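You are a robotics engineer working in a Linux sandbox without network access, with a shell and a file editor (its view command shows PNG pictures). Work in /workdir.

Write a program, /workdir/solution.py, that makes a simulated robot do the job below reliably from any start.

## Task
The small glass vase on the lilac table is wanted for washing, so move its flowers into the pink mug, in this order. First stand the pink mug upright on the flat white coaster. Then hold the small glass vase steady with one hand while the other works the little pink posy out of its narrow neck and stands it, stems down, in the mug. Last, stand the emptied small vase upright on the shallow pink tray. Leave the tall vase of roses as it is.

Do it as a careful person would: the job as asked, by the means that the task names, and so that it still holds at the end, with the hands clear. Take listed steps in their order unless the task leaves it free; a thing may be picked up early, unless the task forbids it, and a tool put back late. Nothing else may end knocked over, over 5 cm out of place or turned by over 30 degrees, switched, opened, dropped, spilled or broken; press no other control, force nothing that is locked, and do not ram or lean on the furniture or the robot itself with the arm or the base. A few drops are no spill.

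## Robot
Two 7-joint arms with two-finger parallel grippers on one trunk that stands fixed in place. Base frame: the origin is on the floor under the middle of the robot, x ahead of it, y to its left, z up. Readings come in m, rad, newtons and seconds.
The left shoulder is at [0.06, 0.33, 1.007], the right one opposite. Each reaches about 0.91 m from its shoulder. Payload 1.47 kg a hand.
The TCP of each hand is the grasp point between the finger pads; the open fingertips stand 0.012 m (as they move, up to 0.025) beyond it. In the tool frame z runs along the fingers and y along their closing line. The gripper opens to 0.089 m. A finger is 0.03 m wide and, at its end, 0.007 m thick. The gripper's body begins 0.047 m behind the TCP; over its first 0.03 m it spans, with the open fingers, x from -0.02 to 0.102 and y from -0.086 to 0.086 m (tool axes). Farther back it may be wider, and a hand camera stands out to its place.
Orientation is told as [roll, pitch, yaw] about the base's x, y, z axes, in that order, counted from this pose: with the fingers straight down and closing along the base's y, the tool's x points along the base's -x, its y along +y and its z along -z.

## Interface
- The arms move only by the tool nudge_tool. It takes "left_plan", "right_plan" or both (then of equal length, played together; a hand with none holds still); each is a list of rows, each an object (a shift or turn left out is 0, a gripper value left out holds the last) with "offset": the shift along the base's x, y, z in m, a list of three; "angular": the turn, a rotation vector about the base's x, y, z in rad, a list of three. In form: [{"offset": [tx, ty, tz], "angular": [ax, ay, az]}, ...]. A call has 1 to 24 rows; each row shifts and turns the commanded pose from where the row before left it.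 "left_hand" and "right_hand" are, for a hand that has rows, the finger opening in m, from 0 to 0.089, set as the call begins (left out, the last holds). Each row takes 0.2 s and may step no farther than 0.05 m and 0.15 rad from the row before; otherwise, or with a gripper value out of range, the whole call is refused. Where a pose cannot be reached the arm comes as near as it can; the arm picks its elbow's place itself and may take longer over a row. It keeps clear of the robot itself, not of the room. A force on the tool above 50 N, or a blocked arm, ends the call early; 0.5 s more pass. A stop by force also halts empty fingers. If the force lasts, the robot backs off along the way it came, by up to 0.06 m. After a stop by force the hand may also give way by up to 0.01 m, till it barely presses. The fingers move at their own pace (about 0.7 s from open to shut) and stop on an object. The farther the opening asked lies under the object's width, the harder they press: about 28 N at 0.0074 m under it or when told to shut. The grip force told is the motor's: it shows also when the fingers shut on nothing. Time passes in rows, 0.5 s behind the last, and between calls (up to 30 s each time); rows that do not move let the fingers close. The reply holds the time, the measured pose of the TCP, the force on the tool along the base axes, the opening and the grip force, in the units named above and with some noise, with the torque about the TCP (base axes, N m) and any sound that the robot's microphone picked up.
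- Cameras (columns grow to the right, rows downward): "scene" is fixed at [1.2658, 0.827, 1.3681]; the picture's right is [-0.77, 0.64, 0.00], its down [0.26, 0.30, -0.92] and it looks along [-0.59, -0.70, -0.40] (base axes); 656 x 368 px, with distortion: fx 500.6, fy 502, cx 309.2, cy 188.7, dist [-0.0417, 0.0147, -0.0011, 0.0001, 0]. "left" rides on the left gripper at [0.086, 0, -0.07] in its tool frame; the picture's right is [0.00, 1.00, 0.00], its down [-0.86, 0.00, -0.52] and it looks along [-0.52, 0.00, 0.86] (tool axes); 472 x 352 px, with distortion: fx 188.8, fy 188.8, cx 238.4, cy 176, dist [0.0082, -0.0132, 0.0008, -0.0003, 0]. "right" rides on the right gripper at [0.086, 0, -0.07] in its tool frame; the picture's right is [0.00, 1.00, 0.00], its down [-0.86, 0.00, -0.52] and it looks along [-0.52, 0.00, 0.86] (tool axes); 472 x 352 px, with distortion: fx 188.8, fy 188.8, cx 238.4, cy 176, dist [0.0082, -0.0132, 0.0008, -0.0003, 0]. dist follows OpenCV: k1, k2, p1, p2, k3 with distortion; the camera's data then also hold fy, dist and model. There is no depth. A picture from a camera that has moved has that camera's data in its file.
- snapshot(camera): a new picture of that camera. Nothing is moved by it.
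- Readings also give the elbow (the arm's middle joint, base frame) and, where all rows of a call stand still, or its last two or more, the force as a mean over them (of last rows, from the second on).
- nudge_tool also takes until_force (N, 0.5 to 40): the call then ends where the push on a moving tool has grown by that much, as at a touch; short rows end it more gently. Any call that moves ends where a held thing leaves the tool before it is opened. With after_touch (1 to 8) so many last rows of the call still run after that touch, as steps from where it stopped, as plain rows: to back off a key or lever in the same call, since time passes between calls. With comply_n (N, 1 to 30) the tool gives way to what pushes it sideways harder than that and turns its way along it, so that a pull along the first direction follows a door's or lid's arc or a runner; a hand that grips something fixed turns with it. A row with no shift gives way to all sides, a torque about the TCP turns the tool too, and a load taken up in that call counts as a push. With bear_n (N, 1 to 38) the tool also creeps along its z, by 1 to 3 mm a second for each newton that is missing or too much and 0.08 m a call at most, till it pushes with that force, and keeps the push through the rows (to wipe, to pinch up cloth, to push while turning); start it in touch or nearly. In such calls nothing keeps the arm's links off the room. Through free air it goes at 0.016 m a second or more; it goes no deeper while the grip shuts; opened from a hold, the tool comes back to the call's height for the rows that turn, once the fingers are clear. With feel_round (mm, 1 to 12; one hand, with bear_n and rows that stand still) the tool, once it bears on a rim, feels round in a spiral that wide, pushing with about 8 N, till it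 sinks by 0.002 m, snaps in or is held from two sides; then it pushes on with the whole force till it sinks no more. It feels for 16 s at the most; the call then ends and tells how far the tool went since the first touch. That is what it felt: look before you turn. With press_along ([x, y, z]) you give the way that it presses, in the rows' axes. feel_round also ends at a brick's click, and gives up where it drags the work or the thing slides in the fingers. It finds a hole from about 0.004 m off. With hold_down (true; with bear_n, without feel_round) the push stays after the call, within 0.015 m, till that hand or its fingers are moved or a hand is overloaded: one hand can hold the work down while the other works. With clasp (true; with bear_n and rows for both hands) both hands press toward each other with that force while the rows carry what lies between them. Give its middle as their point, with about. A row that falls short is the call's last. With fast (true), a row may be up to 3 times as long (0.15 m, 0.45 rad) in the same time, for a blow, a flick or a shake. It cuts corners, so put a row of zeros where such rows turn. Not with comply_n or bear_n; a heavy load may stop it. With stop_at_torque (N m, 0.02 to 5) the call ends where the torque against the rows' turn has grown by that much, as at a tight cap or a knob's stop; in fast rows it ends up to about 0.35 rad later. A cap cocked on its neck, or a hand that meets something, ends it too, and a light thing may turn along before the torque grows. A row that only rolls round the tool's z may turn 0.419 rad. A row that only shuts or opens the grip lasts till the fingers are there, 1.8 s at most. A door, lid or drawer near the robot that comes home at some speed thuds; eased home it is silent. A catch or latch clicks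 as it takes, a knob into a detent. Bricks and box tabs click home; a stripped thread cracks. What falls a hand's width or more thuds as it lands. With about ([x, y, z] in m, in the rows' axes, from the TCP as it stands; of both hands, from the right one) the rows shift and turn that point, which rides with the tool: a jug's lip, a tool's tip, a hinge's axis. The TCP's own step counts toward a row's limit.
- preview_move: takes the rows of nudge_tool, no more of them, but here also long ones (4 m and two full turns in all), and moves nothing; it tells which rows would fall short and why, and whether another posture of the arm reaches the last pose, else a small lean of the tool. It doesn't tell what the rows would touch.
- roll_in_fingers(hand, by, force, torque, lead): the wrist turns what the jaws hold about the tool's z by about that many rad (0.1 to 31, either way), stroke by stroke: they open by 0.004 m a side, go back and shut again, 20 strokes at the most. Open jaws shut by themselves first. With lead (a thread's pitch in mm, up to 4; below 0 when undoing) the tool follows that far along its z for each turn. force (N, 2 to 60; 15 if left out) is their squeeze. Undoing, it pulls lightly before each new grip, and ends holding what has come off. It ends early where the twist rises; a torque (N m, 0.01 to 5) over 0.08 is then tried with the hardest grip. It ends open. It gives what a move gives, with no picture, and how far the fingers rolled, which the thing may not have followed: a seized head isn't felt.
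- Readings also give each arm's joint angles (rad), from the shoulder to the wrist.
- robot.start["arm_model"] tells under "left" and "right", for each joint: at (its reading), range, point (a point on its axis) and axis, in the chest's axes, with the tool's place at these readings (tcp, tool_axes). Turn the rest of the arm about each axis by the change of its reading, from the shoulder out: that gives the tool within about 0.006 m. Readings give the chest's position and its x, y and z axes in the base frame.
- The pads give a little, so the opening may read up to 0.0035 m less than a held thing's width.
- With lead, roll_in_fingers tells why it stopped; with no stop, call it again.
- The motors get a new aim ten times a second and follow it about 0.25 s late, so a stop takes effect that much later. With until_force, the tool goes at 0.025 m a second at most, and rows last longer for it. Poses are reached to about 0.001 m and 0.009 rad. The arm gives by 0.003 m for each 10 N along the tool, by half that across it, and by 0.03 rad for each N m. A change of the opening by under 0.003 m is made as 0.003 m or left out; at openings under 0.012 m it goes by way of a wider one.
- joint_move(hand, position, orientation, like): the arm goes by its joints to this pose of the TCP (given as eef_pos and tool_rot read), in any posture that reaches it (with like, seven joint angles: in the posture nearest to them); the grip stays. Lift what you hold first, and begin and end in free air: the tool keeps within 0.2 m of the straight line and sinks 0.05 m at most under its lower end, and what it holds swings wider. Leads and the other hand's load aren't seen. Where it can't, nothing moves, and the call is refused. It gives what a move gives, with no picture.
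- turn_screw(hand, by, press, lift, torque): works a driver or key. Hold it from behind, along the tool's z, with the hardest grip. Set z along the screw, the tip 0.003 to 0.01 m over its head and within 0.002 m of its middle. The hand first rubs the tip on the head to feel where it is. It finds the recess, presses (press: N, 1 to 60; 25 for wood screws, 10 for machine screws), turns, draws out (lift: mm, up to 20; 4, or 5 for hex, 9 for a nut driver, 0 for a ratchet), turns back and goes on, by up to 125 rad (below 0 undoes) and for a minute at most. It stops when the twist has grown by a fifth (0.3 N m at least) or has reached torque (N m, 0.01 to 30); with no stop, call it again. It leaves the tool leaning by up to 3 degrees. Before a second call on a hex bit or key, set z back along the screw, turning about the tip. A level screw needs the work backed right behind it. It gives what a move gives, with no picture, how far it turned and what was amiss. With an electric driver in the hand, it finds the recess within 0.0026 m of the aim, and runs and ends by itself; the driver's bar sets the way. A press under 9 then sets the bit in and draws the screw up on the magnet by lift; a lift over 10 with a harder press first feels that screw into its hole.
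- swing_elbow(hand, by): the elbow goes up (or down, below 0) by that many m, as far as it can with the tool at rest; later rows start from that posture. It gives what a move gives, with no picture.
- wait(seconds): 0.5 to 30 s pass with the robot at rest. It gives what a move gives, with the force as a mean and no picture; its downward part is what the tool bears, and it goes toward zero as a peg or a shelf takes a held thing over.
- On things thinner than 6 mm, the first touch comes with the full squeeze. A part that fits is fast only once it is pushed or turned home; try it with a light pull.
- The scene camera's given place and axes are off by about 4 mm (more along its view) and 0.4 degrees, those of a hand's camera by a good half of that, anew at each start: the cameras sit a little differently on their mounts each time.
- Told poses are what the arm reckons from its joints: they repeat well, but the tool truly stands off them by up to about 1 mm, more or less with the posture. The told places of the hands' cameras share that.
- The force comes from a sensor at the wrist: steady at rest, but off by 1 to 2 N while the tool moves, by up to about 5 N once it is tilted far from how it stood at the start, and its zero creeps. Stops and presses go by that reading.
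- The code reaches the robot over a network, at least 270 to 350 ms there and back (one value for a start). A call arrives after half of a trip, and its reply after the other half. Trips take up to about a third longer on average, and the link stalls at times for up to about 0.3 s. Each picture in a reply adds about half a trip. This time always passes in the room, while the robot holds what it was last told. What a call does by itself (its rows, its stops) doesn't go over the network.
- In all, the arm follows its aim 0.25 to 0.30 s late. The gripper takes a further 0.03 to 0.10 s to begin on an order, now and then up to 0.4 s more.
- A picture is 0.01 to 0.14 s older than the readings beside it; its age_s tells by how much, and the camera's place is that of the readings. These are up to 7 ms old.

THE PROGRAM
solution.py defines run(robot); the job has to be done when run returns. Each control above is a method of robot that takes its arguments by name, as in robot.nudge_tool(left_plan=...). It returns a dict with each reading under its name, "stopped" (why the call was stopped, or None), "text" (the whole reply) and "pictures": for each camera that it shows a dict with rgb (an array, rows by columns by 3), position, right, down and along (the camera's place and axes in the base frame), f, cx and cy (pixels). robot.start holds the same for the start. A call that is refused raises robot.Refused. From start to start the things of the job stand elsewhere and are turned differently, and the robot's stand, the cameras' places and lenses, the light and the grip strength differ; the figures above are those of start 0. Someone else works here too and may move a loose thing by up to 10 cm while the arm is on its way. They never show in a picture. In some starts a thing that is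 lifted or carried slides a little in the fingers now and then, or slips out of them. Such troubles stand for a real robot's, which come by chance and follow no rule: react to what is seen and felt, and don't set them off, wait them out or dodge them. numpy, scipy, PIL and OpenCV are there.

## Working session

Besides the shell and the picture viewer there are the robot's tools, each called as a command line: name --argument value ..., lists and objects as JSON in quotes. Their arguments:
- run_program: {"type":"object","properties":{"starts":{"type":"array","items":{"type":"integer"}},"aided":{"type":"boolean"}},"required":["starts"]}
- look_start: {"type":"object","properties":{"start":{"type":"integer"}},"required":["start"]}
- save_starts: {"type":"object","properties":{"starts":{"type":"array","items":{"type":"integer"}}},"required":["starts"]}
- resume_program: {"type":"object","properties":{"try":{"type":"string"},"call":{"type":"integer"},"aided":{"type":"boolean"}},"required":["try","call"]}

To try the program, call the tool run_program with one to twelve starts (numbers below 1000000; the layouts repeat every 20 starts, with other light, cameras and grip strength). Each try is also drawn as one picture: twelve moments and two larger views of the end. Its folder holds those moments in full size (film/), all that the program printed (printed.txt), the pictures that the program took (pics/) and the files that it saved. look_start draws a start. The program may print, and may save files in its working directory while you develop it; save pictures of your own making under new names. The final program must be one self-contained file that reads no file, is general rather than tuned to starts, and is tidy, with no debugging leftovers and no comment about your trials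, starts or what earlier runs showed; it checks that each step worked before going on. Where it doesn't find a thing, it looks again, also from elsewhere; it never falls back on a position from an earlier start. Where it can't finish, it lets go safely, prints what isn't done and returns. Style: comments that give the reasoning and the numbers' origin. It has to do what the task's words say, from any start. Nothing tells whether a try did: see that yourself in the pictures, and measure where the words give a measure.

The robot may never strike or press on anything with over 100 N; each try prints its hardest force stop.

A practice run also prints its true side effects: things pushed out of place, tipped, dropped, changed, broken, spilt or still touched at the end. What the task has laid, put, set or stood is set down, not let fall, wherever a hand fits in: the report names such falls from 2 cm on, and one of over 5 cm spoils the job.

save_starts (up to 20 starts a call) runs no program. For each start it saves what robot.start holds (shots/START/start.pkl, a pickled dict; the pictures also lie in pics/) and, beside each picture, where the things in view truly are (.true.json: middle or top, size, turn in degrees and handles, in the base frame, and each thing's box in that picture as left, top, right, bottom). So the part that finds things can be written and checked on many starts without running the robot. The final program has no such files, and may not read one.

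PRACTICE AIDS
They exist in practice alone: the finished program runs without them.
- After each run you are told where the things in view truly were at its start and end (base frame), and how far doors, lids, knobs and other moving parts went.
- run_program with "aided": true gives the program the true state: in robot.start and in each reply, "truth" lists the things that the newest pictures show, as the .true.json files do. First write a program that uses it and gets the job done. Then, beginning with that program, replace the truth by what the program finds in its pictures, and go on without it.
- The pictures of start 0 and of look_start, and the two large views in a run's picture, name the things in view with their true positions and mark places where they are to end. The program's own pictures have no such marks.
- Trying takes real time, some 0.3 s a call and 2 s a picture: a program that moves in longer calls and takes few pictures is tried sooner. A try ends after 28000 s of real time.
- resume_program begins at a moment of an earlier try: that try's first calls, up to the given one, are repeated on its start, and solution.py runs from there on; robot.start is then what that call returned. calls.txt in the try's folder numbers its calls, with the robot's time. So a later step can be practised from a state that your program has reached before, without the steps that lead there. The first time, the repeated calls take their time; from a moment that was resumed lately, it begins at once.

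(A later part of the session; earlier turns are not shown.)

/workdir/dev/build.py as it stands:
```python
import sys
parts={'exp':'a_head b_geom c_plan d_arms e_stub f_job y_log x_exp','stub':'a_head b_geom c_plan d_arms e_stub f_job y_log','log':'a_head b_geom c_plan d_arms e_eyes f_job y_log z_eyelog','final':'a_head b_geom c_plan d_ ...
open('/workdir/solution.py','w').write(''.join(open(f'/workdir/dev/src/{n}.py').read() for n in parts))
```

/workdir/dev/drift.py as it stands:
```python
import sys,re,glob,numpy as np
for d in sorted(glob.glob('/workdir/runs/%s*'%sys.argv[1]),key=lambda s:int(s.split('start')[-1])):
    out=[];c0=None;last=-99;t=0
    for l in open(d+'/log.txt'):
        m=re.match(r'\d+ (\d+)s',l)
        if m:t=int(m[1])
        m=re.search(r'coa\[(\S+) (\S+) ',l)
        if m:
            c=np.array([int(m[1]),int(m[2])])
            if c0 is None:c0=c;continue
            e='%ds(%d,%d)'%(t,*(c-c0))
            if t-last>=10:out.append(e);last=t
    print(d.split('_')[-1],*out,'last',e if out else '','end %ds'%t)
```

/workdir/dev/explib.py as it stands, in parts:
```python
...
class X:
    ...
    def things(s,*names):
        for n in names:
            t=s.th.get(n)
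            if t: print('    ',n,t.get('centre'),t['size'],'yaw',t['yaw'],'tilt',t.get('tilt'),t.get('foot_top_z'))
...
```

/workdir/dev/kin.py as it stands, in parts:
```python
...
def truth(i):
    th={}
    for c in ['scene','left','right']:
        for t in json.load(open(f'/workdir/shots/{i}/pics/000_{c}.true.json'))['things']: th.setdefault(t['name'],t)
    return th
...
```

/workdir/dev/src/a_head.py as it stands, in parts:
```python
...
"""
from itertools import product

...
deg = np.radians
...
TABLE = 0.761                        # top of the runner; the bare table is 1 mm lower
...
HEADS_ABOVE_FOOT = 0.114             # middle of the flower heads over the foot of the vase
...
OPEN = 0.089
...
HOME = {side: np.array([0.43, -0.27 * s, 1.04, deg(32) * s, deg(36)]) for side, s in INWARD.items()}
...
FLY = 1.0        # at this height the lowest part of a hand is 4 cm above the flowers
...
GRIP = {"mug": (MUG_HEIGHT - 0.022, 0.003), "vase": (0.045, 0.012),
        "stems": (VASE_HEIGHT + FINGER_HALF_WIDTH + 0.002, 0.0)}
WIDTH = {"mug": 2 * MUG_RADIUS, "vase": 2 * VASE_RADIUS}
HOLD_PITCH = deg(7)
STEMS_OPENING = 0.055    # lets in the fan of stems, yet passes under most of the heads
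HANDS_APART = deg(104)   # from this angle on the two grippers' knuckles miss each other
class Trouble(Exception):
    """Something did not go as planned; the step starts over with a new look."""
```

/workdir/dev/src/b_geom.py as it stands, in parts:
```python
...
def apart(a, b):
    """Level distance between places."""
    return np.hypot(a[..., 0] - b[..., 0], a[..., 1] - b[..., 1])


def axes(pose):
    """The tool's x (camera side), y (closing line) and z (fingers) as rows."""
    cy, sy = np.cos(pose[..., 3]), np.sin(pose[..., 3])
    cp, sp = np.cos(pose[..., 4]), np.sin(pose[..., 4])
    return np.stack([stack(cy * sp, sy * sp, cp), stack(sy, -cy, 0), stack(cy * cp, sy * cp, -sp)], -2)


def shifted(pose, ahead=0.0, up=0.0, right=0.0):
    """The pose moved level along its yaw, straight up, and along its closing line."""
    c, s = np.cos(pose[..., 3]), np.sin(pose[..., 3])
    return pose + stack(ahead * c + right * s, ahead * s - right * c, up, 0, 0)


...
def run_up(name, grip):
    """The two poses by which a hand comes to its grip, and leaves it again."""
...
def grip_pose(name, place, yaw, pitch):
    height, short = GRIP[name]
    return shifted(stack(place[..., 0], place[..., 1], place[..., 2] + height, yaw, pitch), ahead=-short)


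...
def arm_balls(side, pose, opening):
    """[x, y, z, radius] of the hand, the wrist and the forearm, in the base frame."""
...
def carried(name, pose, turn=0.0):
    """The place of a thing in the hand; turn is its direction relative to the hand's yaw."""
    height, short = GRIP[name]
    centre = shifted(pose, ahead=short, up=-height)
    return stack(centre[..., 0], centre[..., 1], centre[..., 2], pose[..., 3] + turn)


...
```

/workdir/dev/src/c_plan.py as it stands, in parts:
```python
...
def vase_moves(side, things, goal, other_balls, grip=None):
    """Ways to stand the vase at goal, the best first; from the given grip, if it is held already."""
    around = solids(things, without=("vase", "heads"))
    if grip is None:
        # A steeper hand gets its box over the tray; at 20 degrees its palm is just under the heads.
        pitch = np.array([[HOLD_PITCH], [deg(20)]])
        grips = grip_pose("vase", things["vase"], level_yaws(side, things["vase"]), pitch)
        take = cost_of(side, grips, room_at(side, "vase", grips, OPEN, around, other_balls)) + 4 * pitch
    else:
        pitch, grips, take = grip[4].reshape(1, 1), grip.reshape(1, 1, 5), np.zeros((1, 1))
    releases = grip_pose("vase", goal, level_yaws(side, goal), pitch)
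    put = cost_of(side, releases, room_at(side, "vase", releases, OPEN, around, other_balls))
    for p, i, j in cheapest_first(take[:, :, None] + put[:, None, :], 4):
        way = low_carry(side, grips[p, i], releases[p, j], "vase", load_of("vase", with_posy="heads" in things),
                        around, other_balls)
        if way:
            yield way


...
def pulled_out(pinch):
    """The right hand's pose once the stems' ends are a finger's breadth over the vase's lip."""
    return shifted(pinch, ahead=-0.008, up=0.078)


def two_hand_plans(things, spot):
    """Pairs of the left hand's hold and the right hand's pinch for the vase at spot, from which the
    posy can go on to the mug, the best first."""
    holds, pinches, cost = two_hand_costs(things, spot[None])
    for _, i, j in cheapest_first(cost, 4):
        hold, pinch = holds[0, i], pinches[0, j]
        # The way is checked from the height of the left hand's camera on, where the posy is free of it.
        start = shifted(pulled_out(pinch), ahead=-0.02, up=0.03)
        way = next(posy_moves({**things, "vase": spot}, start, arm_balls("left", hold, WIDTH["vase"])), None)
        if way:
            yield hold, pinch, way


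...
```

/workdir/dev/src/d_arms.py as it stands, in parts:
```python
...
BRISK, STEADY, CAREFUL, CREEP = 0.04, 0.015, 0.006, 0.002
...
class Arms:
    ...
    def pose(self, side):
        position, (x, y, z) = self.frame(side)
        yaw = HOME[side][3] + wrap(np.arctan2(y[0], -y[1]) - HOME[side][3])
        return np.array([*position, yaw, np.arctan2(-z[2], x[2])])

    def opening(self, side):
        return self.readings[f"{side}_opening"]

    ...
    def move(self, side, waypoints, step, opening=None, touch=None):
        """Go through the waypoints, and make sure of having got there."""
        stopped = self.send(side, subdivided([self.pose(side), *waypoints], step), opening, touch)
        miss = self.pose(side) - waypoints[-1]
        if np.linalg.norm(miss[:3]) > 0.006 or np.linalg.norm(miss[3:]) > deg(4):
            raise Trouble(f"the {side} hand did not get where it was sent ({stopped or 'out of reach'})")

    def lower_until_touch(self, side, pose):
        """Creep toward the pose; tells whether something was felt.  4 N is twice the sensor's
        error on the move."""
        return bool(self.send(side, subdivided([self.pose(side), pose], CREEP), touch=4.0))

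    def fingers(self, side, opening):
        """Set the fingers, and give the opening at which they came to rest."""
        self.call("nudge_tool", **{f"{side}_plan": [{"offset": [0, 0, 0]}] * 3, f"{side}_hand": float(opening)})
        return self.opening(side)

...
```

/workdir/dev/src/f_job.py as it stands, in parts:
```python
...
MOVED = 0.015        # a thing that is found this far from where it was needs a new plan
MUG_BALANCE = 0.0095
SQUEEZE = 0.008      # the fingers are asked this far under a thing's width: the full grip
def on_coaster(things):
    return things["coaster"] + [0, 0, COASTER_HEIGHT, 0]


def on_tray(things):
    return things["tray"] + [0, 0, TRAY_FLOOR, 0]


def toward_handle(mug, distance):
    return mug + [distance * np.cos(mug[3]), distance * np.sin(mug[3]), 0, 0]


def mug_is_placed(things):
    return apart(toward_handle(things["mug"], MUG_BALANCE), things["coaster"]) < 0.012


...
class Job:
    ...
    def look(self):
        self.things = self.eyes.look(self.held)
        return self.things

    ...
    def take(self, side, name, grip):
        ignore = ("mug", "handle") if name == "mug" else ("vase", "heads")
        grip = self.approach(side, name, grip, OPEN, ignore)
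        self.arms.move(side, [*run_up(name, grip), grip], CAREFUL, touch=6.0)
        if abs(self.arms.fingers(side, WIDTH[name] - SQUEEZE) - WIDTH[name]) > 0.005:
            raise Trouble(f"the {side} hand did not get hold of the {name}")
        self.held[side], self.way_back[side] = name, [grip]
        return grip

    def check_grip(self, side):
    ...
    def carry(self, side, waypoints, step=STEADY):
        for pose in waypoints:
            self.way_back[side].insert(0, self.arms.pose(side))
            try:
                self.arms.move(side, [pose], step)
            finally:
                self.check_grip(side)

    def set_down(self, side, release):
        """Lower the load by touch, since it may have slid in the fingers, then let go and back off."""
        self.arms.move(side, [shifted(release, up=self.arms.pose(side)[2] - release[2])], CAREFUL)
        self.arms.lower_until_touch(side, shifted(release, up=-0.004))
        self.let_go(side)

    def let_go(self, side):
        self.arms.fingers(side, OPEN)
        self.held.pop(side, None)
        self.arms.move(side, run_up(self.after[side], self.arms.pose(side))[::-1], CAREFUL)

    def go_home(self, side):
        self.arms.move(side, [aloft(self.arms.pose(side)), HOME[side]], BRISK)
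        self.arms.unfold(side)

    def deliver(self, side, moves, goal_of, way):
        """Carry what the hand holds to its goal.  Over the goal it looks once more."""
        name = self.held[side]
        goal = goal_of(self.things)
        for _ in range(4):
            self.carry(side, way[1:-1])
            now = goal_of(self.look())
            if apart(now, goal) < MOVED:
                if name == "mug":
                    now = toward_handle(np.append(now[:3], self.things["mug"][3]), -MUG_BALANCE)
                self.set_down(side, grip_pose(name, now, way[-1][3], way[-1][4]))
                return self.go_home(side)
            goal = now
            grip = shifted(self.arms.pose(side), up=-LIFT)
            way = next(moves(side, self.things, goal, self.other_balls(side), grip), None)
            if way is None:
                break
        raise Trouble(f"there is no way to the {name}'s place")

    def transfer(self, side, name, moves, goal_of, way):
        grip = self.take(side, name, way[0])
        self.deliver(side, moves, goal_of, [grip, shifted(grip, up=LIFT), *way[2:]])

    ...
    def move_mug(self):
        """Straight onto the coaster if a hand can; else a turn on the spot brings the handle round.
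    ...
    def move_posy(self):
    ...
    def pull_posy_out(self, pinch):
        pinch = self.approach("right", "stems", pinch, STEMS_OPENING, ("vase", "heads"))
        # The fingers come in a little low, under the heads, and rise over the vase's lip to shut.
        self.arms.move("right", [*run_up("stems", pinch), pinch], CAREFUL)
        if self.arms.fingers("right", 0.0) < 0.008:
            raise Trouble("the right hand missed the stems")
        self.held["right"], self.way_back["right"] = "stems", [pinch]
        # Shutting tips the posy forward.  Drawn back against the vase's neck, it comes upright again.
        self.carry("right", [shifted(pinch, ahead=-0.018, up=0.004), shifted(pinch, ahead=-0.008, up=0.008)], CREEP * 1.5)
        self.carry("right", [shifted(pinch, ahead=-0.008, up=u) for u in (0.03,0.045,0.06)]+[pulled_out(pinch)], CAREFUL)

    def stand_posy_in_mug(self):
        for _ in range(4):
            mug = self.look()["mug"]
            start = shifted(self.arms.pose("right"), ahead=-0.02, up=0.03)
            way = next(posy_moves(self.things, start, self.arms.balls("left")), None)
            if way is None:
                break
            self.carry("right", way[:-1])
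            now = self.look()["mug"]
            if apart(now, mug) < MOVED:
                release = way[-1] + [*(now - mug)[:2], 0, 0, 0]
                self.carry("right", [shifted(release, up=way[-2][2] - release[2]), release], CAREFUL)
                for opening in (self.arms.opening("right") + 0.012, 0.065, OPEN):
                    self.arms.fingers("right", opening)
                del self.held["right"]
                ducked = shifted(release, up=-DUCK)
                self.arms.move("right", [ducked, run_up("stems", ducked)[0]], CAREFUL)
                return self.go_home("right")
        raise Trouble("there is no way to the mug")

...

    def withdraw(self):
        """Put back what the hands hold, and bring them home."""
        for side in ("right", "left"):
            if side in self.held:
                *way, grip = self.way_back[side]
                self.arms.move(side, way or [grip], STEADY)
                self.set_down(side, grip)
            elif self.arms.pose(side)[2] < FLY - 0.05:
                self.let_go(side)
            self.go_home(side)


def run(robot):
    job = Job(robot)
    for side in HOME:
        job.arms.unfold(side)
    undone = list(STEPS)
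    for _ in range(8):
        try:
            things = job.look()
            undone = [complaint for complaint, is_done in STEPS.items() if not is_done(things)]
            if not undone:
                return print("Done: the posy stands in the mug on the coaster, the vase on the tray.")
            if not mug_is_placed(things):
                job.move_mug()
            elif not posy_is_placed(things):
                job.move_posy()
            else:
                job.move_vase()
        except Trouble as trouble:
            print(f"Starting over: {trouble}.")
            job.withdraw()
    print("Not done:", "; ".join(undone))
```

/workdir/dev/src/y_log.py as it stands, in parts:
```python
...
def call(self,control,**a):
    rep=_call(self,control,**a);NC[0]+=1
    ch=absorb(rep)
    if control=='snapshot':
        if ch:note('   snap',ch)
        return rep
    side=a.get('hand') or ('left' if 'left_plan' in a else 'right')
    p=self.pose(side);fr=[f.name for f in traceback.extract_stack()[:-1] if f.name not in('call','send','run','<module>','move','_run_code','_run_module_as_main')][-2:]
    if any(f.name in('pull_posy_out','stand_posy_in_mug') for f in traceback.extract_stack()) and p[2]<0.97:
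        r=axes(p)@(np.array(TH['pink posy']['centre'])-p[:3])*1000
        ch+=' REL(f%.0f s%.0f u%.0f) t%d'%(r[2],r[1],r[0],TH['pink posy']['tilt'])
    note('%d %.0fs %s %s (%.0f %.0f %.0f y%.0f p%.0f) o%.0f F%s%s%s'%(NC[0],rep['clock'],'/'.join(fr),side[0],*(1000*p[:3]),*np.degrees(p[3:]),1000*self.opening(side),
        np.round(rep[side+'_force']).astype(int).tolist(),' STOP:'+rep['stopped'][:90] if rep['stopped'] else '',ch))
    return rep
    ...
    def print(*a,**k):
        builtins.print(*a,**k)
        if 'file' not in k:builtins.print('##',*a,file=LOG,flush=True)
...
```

run_program --starts '[3,9,18]' --aided true

```text
start 3: the program ran to its end; ended at 377 s after 130 calls; force stops 0; side effects: staff mug is still touched; picture: runs/022_start3/film.png
truly, at the start (base frame, m): mug middle [0.503, -0.165, 0.809], turned 151.0 degrees; coaster middle [0.821, -0.059, 0.763], turned 99.0 degrees; small glass vase middle [0.75, 0.04, 0.795], turned -90.0 degrees; pink posy middle [0.75, 0.034, 0.835], turned -90.0 degrees; staff mug top [0.519, -0.174, 0.768], turned 151.0 degrees; nib drying tray middle [0.65, 0.22, 0.768], turned -90.0 degrees
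truly, at the end (base frame, m): mug middle [0.855, -0.037, 0.821], turned 39.0 degrees; coaster middle [0.845, -0.042, 0.763], turned 103.0 degrees; small glass vase middle [0.651, 0.221, 0.799], turned -83.0 degrees; pink posy middle [0.654, 0.214, 0.839], turned -82.0 degrees; staff mug top [0.84, -0.049, 0.781], turned 39.0 degrees; nib drying tray middle [0.65, 0.22, 0.768], turned -90.0 degrees; lilac table near leaf second support bar middle [0.817, -0.26, 0.691], slid to 0.0 (shut 0.0, open 0.42); lilac table near leaf first support bar middle [0.817, 0.34, 0.691], slid to 0.0 (shut 0.0, open 0.42)
truly, parts that move: lilac table near leaf first support bar slides from 0 (shut) to 420 (open) mm: 0 at the start, 0 to 0 on the way, 0 at the end; lilac table near leaf second support bar slides from 0 (shut) to 420 (open) mm: 0 at the start, 0 to 0 on the way, 0 at the end

start 9: the program crashed; ended at 291 s after 102 calls; force stops 0; side effects: none; picture: runs/022_start9/film.png
truly, at the start (base frame, m): mug middle [0.489, 0.081, 0.808], turned -68.0 degrees; coaster middle [0.809, -0.07, 0.763], turned 10.0 degrees; small glass vase middle [0.75, 0.04, 0.795], turned -90.0 degrees; pink posy middle [0.75, 0.034, 0.835], turned -90.0 degrees; staff mug top [0.482, 0.098, 0.768], turned -68.0 degrees; nib drying tray middle [0.65, 0.22, 0.768], turned -90.0 degrees
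truly, at the end (base frame, m): mug middle [0.834, -0.031, 0.812], turned 0.0 degrees; coaster middle [0.827, -0.031, 0.763], turned 20.0 degrees; small glass vase middle [0.651, 0.22, 0.799], turned -83.0 degrees; pink posy middle [0.653, 0.214, 0.839], turned -82.0 degrees; staff mug top [0.817, -0.031, 0.772], turned 0.0 degrees; nib drying tray middle [0.65, 0.22, 0.768], turned -90.0 degrees; lilac table near leaf second support bar middle [0.817, -0.26, 0.691], slid to 0.0 (shut 0.0, open 0.42); lilac table near leaf first support bar middle [0.817, 0.34, 0.691], slid to 0.0 (shut 0.0, open 0.42)
truly, parts that move: lilac table near leaf first support bar slides from 0 (shut) to 420 (open) mm: 0 at the start, 0 to 0 on the way, 0 at the end; lilac table near leaf second support bar slides from 0 (shut) to 420 (open) mm: 0 at the start, 0 to 0 on the way, 0 at the end
Traceback (most recent call last):
  File "solution.py", line 907, in run
    try:_run(robot)
        ~~~~^^^^^^^
  File "solution.py", line 940, in _run
    g=grip_pose('mug',m1,yaw,pitch);A.move('right',[g],STEADY);A.fingers('right',0.07);A.move('right',[shifted(g,up=0.006)],CAREFUL)
                                    ~~~~~~^^^^^^^^^^^^^^^^^^^^
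  File "solution.py", line 553, in move
    raise Trouble(f"the {side} hand did not get where it was sent ({stopped or 'out of reach'})")
<run_path>.Trouble: the right hand did not get where it was sent (out of reach)

start 18: the program crashed; ended at 137 s after 47 calls; force stops 0; side effects: none; picture: runs/022_start18/film.png
truly, at the start (base frame, m): mug middle [0.547, -0.142, 0.809], turned 155.0 degrees; coaster middle [0.786, -0.064, 0.763], turned 91.0 degrees; small glass vase middle [0.75, 0.04, 0.795], turned -90.0 degrees; pink posy middle [0.75, 0.034, 0.835], turned -90.0 degrees; staff mug top [0.564, -0.15, 0.768], turned 155.0 degrees; nib drying tray middle [0.65, 0.22, 0.768], turned -90.0 degrees
truly, at the end (base frame, m): mug middle [0.792, -0.052, 0.812], turned 49.0 degrees; coaster middle [0.786, -0.059, 0.762], turned 96.0 degrees; small glass vase middle [0.65, 0.222, 0.799], turned -83.0 degrees; pink posy middle [0.655, 0.213, 0.839], turned -82.0 degrees; staff mug top [0.781, -0.066, 0.771], turned 49.0 degrees; nib drying tray middle [0.65, 0.22, 0.768], turned -90.0 degrees; lilac table near leaf second support bar middle [0.817, -0.26, 0.691], slid to 0.0 (shut 0.0, open 0.42); lilac table near leaf first support bar middle [0.817, 0.34, 0.691], slid to 0.0 (shut 0.0, open 0.42)
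truly, parts that move: lilac table near leaf first support bar slides from 0 (shut) to 420 (open) mm: 0 at the start, 0 to 0 on the way, 0 at the end; lilac table near leaf second support bar slides from 0 (shut) to 420 (open) mm: 0 at the start, 0 to 0 on the way, 0 at the end
Traceback (most recent call last):
  File "solution.py", line 907, in run
    try:_run(robot)
        ~~~~^^^^^^^
  File "solution.py", line 940, in _run
    g=grip_pose('mug',m1,yaw,pitch);A.move('right',[g],STEADY);A.fingers('right',0.07);A.move('right',[shifted(g,up=0.006)],CAREFUL)
                                    ~~~~~~^^^^^^^^^^^^^^^^^^^^
  File "solution.py", line 553, in move
    raise Trouble(f"the {side} hand did not get where it was sent ({stopped or 'out of reach'})")
<run_path>.Trouble: the right hand did not get where it was sent (out of reach)
```

```bash
cd /workdir; paste runs/022*/exp.txt | expand -t 52
```

```text
-10 0 F-2 off (-10 1) d (4 4) (-1 2) (0 0)          -10 0 F-1 off (-10 -0) d (0 0) (0 0) (0 0)          -10 0 F-1 off (-10 -0) d (3 5) (2 4) (-1 5)
-10 1 F-1 off (-10 -1) d (1 2) (1 1) (-1 -1)        -10 1 F-2 off (-10 -1) d (-0 -5) (-0 3) (0 0)       -10 1 F-2 off (-11 0) d (0 0) (0 0) (0 0)
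-10 2 F4 off (-10 0) d (-1 -2) (-0 -3) (-1 1)       -10 2 F4 off (-8 1) d (1 2) (1 1) (-1 -2)           -10 2 F5 off (-10 -1) d (2 5) (-0 4) (3 4)
                                                    -7 0 F-3 off (-7 -1) d (0 0) (0 0) (0 0)            -7 0 F-2 off (-6 -1) d (3 -3) (0 0) (0 0)
                                                    -7 1 F-2 off (-7 1) d (1 -5) (0 0) (0 0)            -7 1 F-2 off (-7 -2) d (3 -3) (0 0) (0 0)
                                                    -7 2 F4 off (-8 -0) d (5 -4) (0 0) (0 0)            -7 2 F6 off (-7 -1) d (4 -1) (0 0) (0 0)
                                                    -13 0 F-2 off (-13 -0) d (0 0) (0 0) (0 0)          -13 0 F-3 off (-13 -1) d (2 4) (1 4) (-0 4)
                                                    -13 1 F-2 off (-12 0) d (2 4) (-1 -1) (-1 1)        -13 1 F-1 off (-13 -2) d (-1 -0) (-2 -3) (-1 4)
                                                    -13 2 F5 off (-13 1) d (1 4) (-2 -5) (2 6)          -13 2 F5 off (-12 1) d (-1 -1) (-2 -0) (-0 7)
                                                    -10 0 F-2 off (-10 -1) d (0 0) (0 0) (0 0)          
                                                    -10 1 F-2 off (-9 1) d (0 0) (3 3) (1 1)            
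                                                    -10 2 F4 off (-10 0) d (3 3) (4 -10) (4 2)          
```

```bash
cd /workdir/dev; python3 - <<'E'
p='src/f_job.py';s=open(p).read()
s=s.replace("MUG_BALANCE = 0.0095","MUG_BALANCE = 0.007")
a=s.index('    def set_down');b=s.index('    def go_home')
s=s[:a]+'''    def set_down(self, side, release):
        """Lower the load by touch, since it may have slid in the fingers, and open the hand."""
        self.arms.move(side, [shifted(release, up=self.arms.pose(side)[2] - release[2])], CAREFUL)
        self.arms.lower_until_touch(side, shifted(release, up=-0.004))
        self.let_go(side)

    def let_go(self, side):
        self.arms.fingers(side, OPEN)
        self.held.pop(side, None)

    def back_off(self, side):
        self.arms.move(side, run_up(self.after[side], self.arms.pose(side))[::-1], 1.5 * CAREFUL)

'''+s[b:]
s=s.replace('''                if name == "mug":
                    now = toward_handle(np.append(now[:3], self.things["mug"][3]), -MUG_BALANCE)
                self.set_down(side, grip_pose(name, now, way[-1][3], way[-1][4]))
                return self.go_home(side)
''','''                if goal_of is on_coaster:
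                    self.seat_mug(side)
                else:
                    self.set_down(side, grip_pose(name, now, way[-1][3], way[-1][4]))
                self.back_off(side)
                return self.go_home(side)
''')
s=s.replace('''    def transfer(''','''    def seat_mug(self, side):
        """Set the mug down with its weight over the coaster's middle.  On the cloth the two can go on
        rocking and creep away together, so the open hand watches, and seats a creeping mug anew."""
        yaw, pitch = self.arms.pose(side)[3:]
        for tries_left in range(5, -1, -1):
            seat = toward_handle(np.append(on_coaster(self.things)[:3], self.things["mug"][3]), -MUG_BALANCE)
            self.set_down(side, grip_pose("mug", seat, yaw, pitch))
            self.arms.call("wait", seconds=3.0)
            first = self.look()["mug"]
            self.arms.call("wait", seconds=3.0)
            if apart(self.look()["mug"], first) < 0.0012 or not tries_left:
                return
            grip = grip_pose("mug", self.things["mug"], yaw, pitch)
            self.arms.move(side, [grip], CAREFUL)
            self.close_on(side, "mug", grip)
            self.carry(side, [shifted(grip, up=0.006)], CAREFUL)

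    def transfer(''')
s=s.replace('''        if abs(self.arms.fingers(side, WIDTH[name] - SQUEEZE) - WIDTH[name]) > 0.005:
            raise Trouble(f"the {side} hand did not get hold of the {name}")
        self.held[side], self.way_back[side] = name, [grip]
        return grip
''','''        self.close_on(side, name, grip)
        return grip

    def close_on(self, side, name, grip):
        if abs(self.arms.fingers(side, WIDTH[name] - SQUEEZE) - WIDTH[name]) > 0.005:
            raise Trouble(f"the {side} hand did not get hold of the {name}")
        self.held[side], self.way_back[side] = name, [grip]
''')
a=s.index('        # Shutting tips the posy');b=s.index('    def stand_posy_in_mug')
s=s[:a]+'''        # The posy now leans forward.  Drawn back against the vase's wall, it comes upright again.
        self.carry("right", [shifted(pinch, ahead=-0.026, up=0.003)], CREEP * 1.5)
        out = pulled_out(pinch)
        self.carry("right", [shifted(out, up=-0.068)], CREEP * 1.5)
        self.carry("right", [out], CAREFUL)

'''+s[b:]
a=s.index('    def withdraw');b=s.index('def run(')
s=s[:a]+'''    def withdraw(self):
        """Put back what the hands hold, and bring them home, whatever else fails on the way."""
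        for side in ("right", "left"):
            with suppress(Trouble):
                if side in self.held:
                    *way, grip = self.way_back[side]
                    self.arms.move(side, way or [grip], STEADY)
                    self.set_down(side, grip)
            self.let_go(side)
            with suppress(Trouble):
                if self.arms.pose(side)[2] < FLY - 0.05:
                    self.back_off(side)
            with suppress(Trouble):
                self.go_home(side)


'''+s[b:]
s=s.replace("for opening in (self.arms.opening(\"right\") + 0.012, 0.065, OPEN):","for opening in (0.055, OPEN):")
open(p,'w').write(s)
p='src/a_head.py';s=open(p).read()
s=s.replace("from itertools","from contextlib import suppress\nfrom itertools")
s=s.replace('FINGER_HALF_WIDTH + 0.002, 0.0)','FINGER_HALF_WIDTH + 0.002, -0.010)').replace("STEMS_OPENING = 0.055","STEMS_OPENING = 0.062")
open(p,'w').write(s)
p='src/c_plan.py';s=open(p).read()
s=s.replace("return shifted(pinch, ahead=-0.008, up=0.078)","return shifted(pinch, ahead=-0.018, up=0.078, right=0.004)")
s=s.replace("start = shifted(pulled_out(pinch), ahead=-0.02, up=0.03)","start = shifted(pulled_out(pinch), up=0.03)")
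s=s.replace("pitch = np.array([[HOLD_PITCH], [deg(20)]])","pitch = np.array([[HOLD_PITCH], [deg(14)]])")
open(p,'w').write(s)
p='src/f_job.py';s=open(p).read()
s=s.replace('start = shifted(self.arms.pose("right"), ahead=-0.02, up=0.03)','start = shifted(self.arms.pose("right"), up=max(0, TABLE + 0.193 - self.arms.pose("right")[2]))')
open(p,'w').write(s)
p='src/y_log.py';s=open(p).read()
s=s.replace("    if control=='snapshot':","    if control in('snapshot','wait'):")
s=s.replace("r=axes(p)@(np.array(TH['pink posy']['centre'])-p[:3])*1000","a=deg(TH['pink posy']['yaw']);r=axes(p)@(np.array(TH['pink posy']['centre'])-0.006*np.array([np.cos(a),np.sin(a),0])-p[:3])*1000")
open(p,'w').write(s)
E
cat > plantest.py <<'E'
"""dry run of the job's planning with a fake robot"""
import sys,time
from kin import truth
exec(''.join(open(f'/workdir/dev/src/{n}.py').read() for n in ['a_head','b_geom','c_plan','d_arms','f_job']))
def world(i):
    th=truth(i);T={}
    t=th['mug'];a=deg(t['yaw']);T['mug']=np.array([t['centre'][0]-.019*np.cos(a),t['centre'][1]-.019*np.sin(a),TABLE,a])
    for n,k in (('coaster','coaster'),('tray','nib drying tray'),('vase','small glass vase')):
        T[n]=np.array([*th[k]['centre'][:2],TABLE,deg(th[k]['yaw']) if n!='vase' else 0])
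    T['heads']=T['vase']+[0,-.006,HEADS_ABOVE_FOOT,0];return T
def f(p):return '(%.2f %.2f y%d p%d)'%(p[0],p[1],np.degrees(p[3]),round(np.degrees(p[4])))
class FA:
    def can_follow(s,*a):return True
    def balls(s,side):return arm_balls(side,HOME[side],OPEN)
class Done(Exception):pass
class Dry(Job):
    def __init__(s,T):s.things=T;s.arms=FA();s.out=''
    def transfer(s,side,name,moves,goal_of,way):
        T=s.things;s.out+=f'{side[0]}:{name}{f(way[0])}>{f(way[-1])}{len(way)} '
        if name=='mug':T['mug']=carried('mug',way[-1],T['mug'][3]-way[0][3]);T['mug'][:2]=toward_handle(T['mug'],-MUG_BALANCE)[:2]
        else:T['vase']=carried('vase',way[-1])*[1,1,1,0];T['heads']=T['vase']+[0,0,HEADS_ABOVE_FOOT,0]
    def take(s,side,name,hold):
        T=s.things;h,p,w=next(two_hand_plans(T,T['vase']));s.out+='L%d R%d in%d '%tuple(np.degrees([h[3],p[3],w[-1][3]]))
        T['heads']=T['mug']+[0,0,0.115,0]
        w=next(vase_moves('left',T,on_tray(T),s.arms.balls('right'),h),None);s.out+='NO TRAY' if w is None else 'tray%d/%d'%(np.degrees(w[-1][3]),len(w));raise Done
def sim(T):
    j=Dry(T)
    try:
        for k in range(6):j.move_posy() if mug_is_placed(T) else j.move_mug()
    except Done:pass
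    except Trouble as t:j.out+='TROUBLE '+str(t)
    return j.out
if __name__=='__main__':
    for i in range(20):
        t=time.time();r=sim(world(i));print(i,r,'%.0fs'%(time.time()-t))
E
python3 plantest.py
```

```text
0 l:mug(0.64 0.03 y-107 p55)>(0.61 -0.14 y0 p55)4 L-38 R77 in33 tray-28/4 0s
1 r:mug(0.56 -0.26 y27 p55)>(0.71 -0.29 y54 p55)4 L-83 R40 in32 tray-83/4 0s
2 l:vase(0.74 0.10 y-33 p14)>(0.58 0.16 y-47 p14)4 r:mug(0.48 -0.03 y55 p30)>(0.87 0.02 y33 p30)4 L-47 R71 in36 tray-24/4 1s
3 r:mug(0.52 -0.18 y148 p45)>(0.82 -0.06 y59 p45)5 L-86 R32 in48 tray-24/4 0s
4 l:vase(0.74 -0.00 y-30 p14)>(0.60 0.04 y-58 p14)4 r:mug(0.57 -0.17 y97 p55)>(0.78 -0.11 y37 p55)4 L-58 R61 in45 tray-84/4 1s
5 r:mug(0.48 -0.09 y49 p55)>(0.71 -0.18 y42 p55)4 L-86 R42 in41 tray-24/4 0s
6 r:mug(0.58 -0.18 y96 p55)>(0.75 -0.07 y70 p55)4 l:vase(0.74 0.05 y-31 p14)>(0.63 0.03 y-51 p14)4 L-56 R60 in49 tray-24/4 0s
7 r:mug(0.56 -0.10 y124 p55)>(0.71 -0.18 y32 p55)4 L-86 R42 in41 tray-24/4 0s
8 r:mug(0.52 0.12 y155 p75)>(0.67 -0.09 y41 p75)4 l:vase(0.74 0.15 y-29 p14)>(0.60 0.16 y-47 p14)4 L-47 R70 in50 tray-24/4 0s
9 r:mug(0.48 0.10 y-14 p30)>(0.81 -0.07 y69 p30)5 L-86 R32 in48 tray-24/4 0s
10 l:vase(0.75 -0.05 y-88 p14)>(0.78 0.09 y-73 p14)4 r:mug(0.54 -0.04 y-68 p50)>(0.87 -0.13 y34 p50)4 L-68 R58 in43 tray-83/4 1s
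11 l:vase(0.75 -0.05 y-88 p14)>(0.75 0.16 y-48 p14)4 r:mug(0.52 0.04 y79 p35)>(0.88 -0.12 y34 p35)4 L-58 R58 in43 tray-83/4 1s
12 r:mug(0.50 -0.04 y83 p55)>(0.64 -0.01 y49 p55)4 l:vase(0.75 0.10 y-88 p14)>(0.81 0.01 y-72 p14)4 L-67 R57 in58 tray-24/5 1s
13 r:mug(0.54 -0.11 y164 p60)>(0.71 -0.13 y37 p60)4 L-83 R40 in45 tray-24/4 0s
14 l:vase(0.74 0.05 y-31 p14)>(0.76 0.16 y-83 p14)4 l:mug(0.52 -0.02 y-137 p45)>(0.80 -0.07 y-18 p45)4 L-83 R58 in38 tray-24/4 1s
15 l:vase(0.79 -0.00 y-33 p14)>(0.58 0.11 y-52 p14)4 r:mug(0.63 -0.14 y-82 p50)>(0.84 -0.11 y45 p50)4 L-52 R68 in44 tray-28/4 1s
16 r:mug(0.64 -0.07 y-46 p55)>(0.70 -0.28 y34 p55)4 l:vase(0.79 -0.05 y-31 p14)>(0.65 -0.04 y-56 p14)4 L-61 R54 in33 tray-82/4 0s
17 l:vase(0.74 0.05 y-31 p14)>(0.76 0.14 y-85 p14)4 r:mug(0.59 -0.08 y155 p65)>(0.83 -0.08 y18 p65)4 L-80 R62 in46 tray-24/4 1s
18 r:mug(0.57 -0.15 y159 p60)>(0.78 -0.07 y70 p60)5 l:vase(0.74 0.05 y-31 p14)>(0.65 0.03 y-45 p14)4 L-50 R64 in48 tray-24/4 1s
19 r:mug(0.55 0.01 y-65 p55)>(0.70 -0.08 y71 p55)4 l:vase(0.74 0.05 y-31 p14)>(0.60 0.08 y-53 p14)5 L-53 R60 in50 tray-24/4 1s
```

```bash
cd /workdir/dev; python3 build.py stub
```

```text
(no output)
```

run_program --starts '[20,22,23,30,34]' --aided true

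```text
start 20: the program ran to its end; ended at 354 s after 231 calls; force stops 0; side effects: coaster was pushed out of place; picture: runs/023_start20/film.png
truly, at the start (base frame, m): mug middle [0.629, 0.008, 0.808], turned -119.0 degrees; coaster middle [0.608, -0.142, 0.763], turned -130.0 degrees; small glass vase middle [0.8, -0.01, 0.795], turned -90.0 degrees; pink posy middle [0.8, -0.016, 0.835], turned -90.0 degrees; staff mug top [0.638, 0.024, 0.768], turned -119.0 degrees; nib drying tray middle [0.7, 0.17, 0.768], turned -90.0 degrees
truly, at the end (base frame, m): mug middle [0.625, -0.061, 0.812], turned 44.0 degrees; coaster middle [0.617, -0.069, 0.763], turned -114.0 degrees; small glass vase middle [0.701, 0.17, 0.799], turned -80.0 degrees; pink posy middle [0.607, -0.088, 0.839], turned -175.0 degrees; staff mug top [0.613, -0.074, 0.772], turned 44.0 degrees; nib drying tray middle [0.7, 0.17, 0.768], turned -91.0 degrees
truly, parts that move: lilac table near leaf first support bar slides from 0 (shut) to 420 (open) mm: 0 at the start, 0 to 0 on the way, 0 at the end; lilac table near leaf second support bar slides from 0 (shut) to 420 (open) mm: 0 at the start, 0 to 0 on the way, 0 at the end
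Starting over: something is in the right hand's way.
Done: the posy stands in the mug on the coaster, the vase on the tray.

start 22: the program ran to its end; ended at 203 s after 124 calls; force stops 0; side effects: none; picture: runs/023_start22/film.png
truly, at the start (base frame, m): mug middle [0.492, -0.012, 0.808], turned 58.0 degrees; coaster middle [0.877, 0.018, 0.763], turned -131.0 degrees; small glass vase middle [0.75, 0.09, 0.795], turned -90.0 degrees; pink posy middle [0.75, 0.084, 0.835], turned -90.0 degrees; staff mug top [0.482, -0.027, 0.768], turned 58.0 degrees; nib drying tray middle [0.65, 0.27, 0.768], turned -90.0 degrees
truly, at the end (base frame, m): mug middle [0.886, 0.023, 0.812], turned 33.0 degrees; coaster middle [0.878, 0.018, 0.763], turned -130.0 degrees; small glass vase middle [0.648, 0.268, 0.799], turned -85.0 degrees; pink posy middle [0.879, 0.021, 0.842], turned 160.0 degrees; staff mug top [0.872, 0.013, 0.772], turned 33.0 degrees; nib drying tray middle [0.65, 0.27, 0.768], turned -90.0 degrees
Done: the posy stands in the mug on the coaster, the vase on the tray.

start 23: the program ran to its end; ended at 560 s after 323 calls; force stops 0; side effects: none; picture: runs/023_start23/film.png
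truly, at the start (base frame, m): mug middle [0.503, -0.165, 0.809], turned 151.0 degrees; coaster middle [0.821, -0.059, 0.763], turned 99.0 degrees; small glass vase middle [0.75, 0.04, 0.795], turned -90.0 degrees; pink posy middle [0.75, 0.034, 0.835], turned -90.0 degrees; staff mug top [0.519, -0.174, 0.768], turned 151.0 degrees; nib drying tray middle [0.65, 0.22, 0.768], turned -90.0 degrees
truly, at the end (base frame, m): mug middle [0.826, -0.049, 0.812], turned 62.0 degrees; coaster middle [0.821, -0.06, 0.763], turned 100.0 degrees; small glass vase middle [0.752, 0.04, 0.795], turned -88.0 degrees; pink posy middle [0.865, 0.082, 0.825], turned -138.0 degrees; staff mug top [0.818, -0.065, 0.772], turned 62.0 degrees; nib drying tray middle [0.65, 0.22, 0.768], turned -90.0 degrees
Starting over: the posy did not stay in the mug.
Starting over: the right hand missed the stems.
Starting over: the right hand missed the stems.
Starting over: the right hand missed the stems.
Starting over: the right hand missed the stems.
Starting over: the right hand missed the stems.
Starting over: the right hand missed the stems.
Not done: the posy is not in the mug; the small vase is not on the tray

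start 30: the program ran to its end; ended at 239 s after 151 calls; force stops 0; side effects: none; picture: runs/023_start30/film.png
truly, at the start (base frame, m): mug middle [0.541, -0.06, 0.808], turned -80.0 degrees; coaster middle [0.874, -0.125, 0.763], turned 53.0 degrees; small glass vase middle [0.75, -0.06, 0.795], turned -90.0 degrees; pink posy middle [0.75, -0.066, 0.835], turned -90.0 degrees; staff mug top [0.538, -0.042, 0.768], turned -80.0 degrees; nib drying tray middle [0.65, 0.12, 0.768], turned -90.0 degrees
truly, at the end (base frame, m): mug middle [0.903, -0.115, 0.812], turned 24.0 degrees; coaster middle [0.891, -0.119, 0.763], turned 54.0 degrees; small glass vase middle [0.65, 0.119, 0.799], turned -89.0 degrees; pink posy middle [0.906, -0.122, 0.867], turned 170.0 degrees; staff mug top [0.886, -0.122, 0.772], turned 24.0 degrees; nib drying tray middle [0.65, 0.12, 0.768], turned -90.0 degrees
Done: the posy stands in the mug on the coaster, the vase on the tray.

start 34: the program ran to its end; ended at 220 s after 137 calls; force stops 0; side effects: none; picture: runs/023_start34/film.png
truly, at the start (base frame, m): mug middle [0.508, -0.04, 0.808], turned -129.0 degrees; coaster middle [0.802, -0.07, 0.763], turned 104.0 degrees; small glass vase middle [0.75, 0.04, 0.795], turned -90.0 degrees; pink posy middle [0.75, 0.034, 0.835], turned -90.0 degrees; staff mug top [0.519, -0.026, 0.768], turned -129.0 degrees; nib drying tray middle [0.65, 0.22, 0.768], turned -90.0 degrees; lilac table near leaf first support bar middle [0.817, 0.34, 0.691], slid to 0.0 (shut 0.0, open 0.42)
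truly, at the end (base frame, m): mug middle [0.832, -0.075, 0.812], turned -10.0 degrees; coaster middle [0.82, -0.074, 0.763], turned 104.0 degrees; small glass vase middle [0.651, 0.221, 0.799], turned -87.0 degrees; pink posy middle [0.822, -0.067, 0.842], turned 152.0 degrees; staff mug top [0.815, -0.072, 0.772], turned -10.0 degrees; nib drying tray middle [0.65, 0.22, 0.768], turned -90.0 degrees
truly, parts that move: lilac table near leaf first support bar slides from 0 (shut) to 420 (open) mm: 0 at the start, 0 to 0 on the way, 0 at the end
Done: the posy stands in the mug on the coaster, the vase on the tray.
```

```bash
cd /workdir; cat > dev/rel.py <<'E'
import sys,re,glob
for d in sorted(glob.glob('/workdir/runs/%s*'%sys.argv[1]),key=lambda s:int(s.split('start')[-1])):
    L=open(d+'/log.txt').read().split('\n');o=[];seats=sum('seat_mug' in l and 'close_on' in l or 'close_on/fingers' in l for l in L)
    prev=None
    for l in L:
        m=re.search(r' o(\d+) F.*REL\((.*)\) (t\d+)',l)
        if m:
            e='o%s:%s %s'%m.groups();v=re.search(r'vase\[.*?\] y-?\d+ (t\d+)',l)
            if v:e+=' V'+v[1]
            if e!=prev:o.append(e)
            prev=e
    print(d.split('_')[-1],'grips',seats,'|',' | '.join(o if len(sys.argv)>2 else o[1:4]+o[-4:]))
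    for l in L:
        if re.match('##|END|preview',l) and 'Done:' not in l:print('   ',l[:170])
E
python3 dev/rel.py 023; python3 dev/drift.py 023
```

```text
start20 grips 9 | o62:f4 s-5 u-6 t19 | o34:f6 s-0 u-3 t19 Vt2 | o34:f11 s-1 u-5 t4 | o34:f11 s-1 u-4 t4 | o55:f11 s4 u-10 t9 | o89:f9 s17 u-4 t3 | o89:f100 s6 u-6 t3
    ## Starting over: something is in the right hand's way.
    END coaster drift 74 mug-coa 8 posy tilt 3 posy-mug 14 vase-tray 1 vase tilt 1
start22 grips 3 | o62:f5 s-0 u-8 t19 | o34:f7 s-0 u-2 t19 | o33:f12 s-2 u-3 t4 | o31:f12 s1 u1 t7 | o55:f12 s2 u-9 t9 | o89:f26 s4 u-34 t7 | o89:f121 s2 u-4 t7
    END coaster drift 1 mug-coa 10 posy tilt 7 posy-mug 12 vase-tray 3 vase tilt 1
start23 grips 8 | o62:f7 s4 u-2 t26 | o29:f11 s2 u3 t26 | o28:f16 s1 u0 t8 | o0:f116 s21 u-21 t165 | o62:f210 s24 u-18 t165 | o62:f116 s26 u-21 t165 | o0:f116 s26 u-21 t165
    ## Starting over: the posy did not stay in the mug.
    ## Starting over: the right hand missed the stems.
    ## Starting over: the right hand missed the stems.
    ## Starting over: the right hand missed the stems.
    ## Starting over: the right hand missed the stems.
    ## Starting over: the right hand missed the stems.
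    ## Starting over: the right hand missed the stems.
    ## Not done: the posy is not in the mug; the small vase is not on the tray
    END coaster drift 1 mug-coa 7 posy tilt 165 posy-mug 155 vase-tray 207 vase tilt 0
start30 grips 5 | o62:f8 s3 u-0 t23 | o37:f9 s-1 u0 t23 | o35:f14 s1 u-2 t8 | o35:f14 s0 u-2 t8 | o55:f12 s-0 u-5 t17 | o89:f29 s18 u-10 t46 | o89:f125 s18 u21 t46
    END coaster drift 18 mug-coa 7 posy tilt 46 posy-mug 20 vase-tray 1 vase tilt 1
start34 grips 4 | o62:f9 s2 u1 t23 | o36:f9 s1 u-1 t24 | o35:f15 s0 u-5 t7 | o35:f16 s1 u-5 t7 | o55:f16 s1 u-9 t8 | o89:f12 s14 u-7 t5 | o89:f118 s8 u-4 t4
    END coaster drift 18 mug-coa 7 posy tilt 5 posy-mug 10 vase-tray 1 vase tilt 1
start20 77s(-3,0) 92s(-12,-1) 106s(-14,1) 137s(-14,5) 149s(-8,15) 169s(1,21) 196s(7,36) 216s(10,45) 236s(14,56) 249s(13,61) 264s(6,71) 277s(4,73) 298s(9,67) 314s(9,70) last 317s(9,73) end 353s
start22 last  end 201s
start23 last  end 559s
start30 79s(0,2) 98s(7,9) 119s(12,4) last 119s(17,7) end 237s
start34 82s(2,1) 103s(18,-4) last 103s(18,-4) end 218s
```

```bash
cd /workdir; ls -ld --time-style=+%T runs/022* runs/023* runs/021* | awk '{print $6,$7}'; ls -l --time-style=+%T runs/023_start22/pics/*.png | awk '{print $6,$7}' | sed 's/runs.*pics.//' | xargs | cut -c1-900; ls runs/023_start22/pics/*.png | wc -l; python3 dev/rel.py 023_start23 all | cut -c1-900 | head -1; uptime
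```

```text
13:49:07 runs/021_start9
14:14:22 runs/022_start18
14:53:01 runs/022_start3
14:43:42 runs/022_start9
16:17:45 runs/023_start20
15:31:56 runs/023_start22
16:29:30 runs/023_start23
15:29:17 runs/023_start30
15:25:46 runs/023_start34
00:00:00 000_left.png 00:00:00 000_right.png 00:00:00 000_scene.png 00:00:00 004_scene.png 00:00:00 005_left.png 00:00:00 006_right.png 00:00:00 011_scene.png 00:00:00 012_left.png 00:00:00 013_right.png 00:00:00 015_scene.png 00:00:00 016_left.png 00:00:00 017_right.png 00:00:00 024_scene.png 00:00:00 025_left.png 00:00:00 026_right.png 00:00:00 035_scene.png 00:00:00 036_left.png 00:00:00 037_right.png 00:00:00 040_scene.png 00:00:00 041_left.png 00:00:00 042_right.png 00:00:00 044_scene.png 00:00:00 045_left.png 00:00:00 046_right.png 00:00:00 054_scene.png 00:00:00 055_left.png 00:00:00 056_right.png 00:00:00 063_scene.png 00:00:00 064_left.png 00:00:00 065_right.png 00:00:00 068_scene.png 00:00:00 069_left.png 00:00:00 070_right.png 00:00:00 075_scene.png 00:00:00 076_left.png 00:00:00 077_right.png 00:00:00 081_scene.png 00:00:00 082_left.png 00:00:00 083_right.png 00:00:00 085_sce
63
start23 grips 8 | o62:f84 s-1 u-8 t0 | o62:f7 s4 u-2 t26 | o29:f11 s2 u3 t26 | o28:f16 s1 u0 t8 | o28:f16 s2 u-0 t8 | o28:f16 s1 u0 t7 | o28:f16 s1 u1 t7 | o28:f17 s1 u-0 t7 | o28:f16 s0 u0 t7 | o28:f16 s1 u0 t7 | o28:f16 s1 u1 t6 | o55:f45 s-17 u-12 t87 | o89:f150 s-68 u-52 t165 | o89:f246 s-66 u-20 t165 | o62:f210 s24 u-17 t165 | o62:f115 s24 u-21 t165 | o0:f115 s24 u-21 t165 | o62:f212 s23 u-18 t165 | o62:f118 s21 u-21 t165 | o0:f118 s21 u-21 t165 | o62:f211 s19 u-18 t165 | o62:f118 s20 u-22 t165 | o0:f118 s20 u-22 t165 | o62:f211 s22 u-18 t165 | o62:f116 s21 u-20 t165 | o0:f116 s21 u-20 t165 | o62:f209 s22 u-17 t165 | o62:f116 s21 u-20 t165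 | o0:f116 s21 u-21 t165 | o62:f210 s24 u-18 t165 | o62:f116 s26 u-21 t165 | o0:f116 s26 u-21 t165
 16:29:59 up  8:01,  0 users,  load average: 0.19, 0.05, 0.01
```

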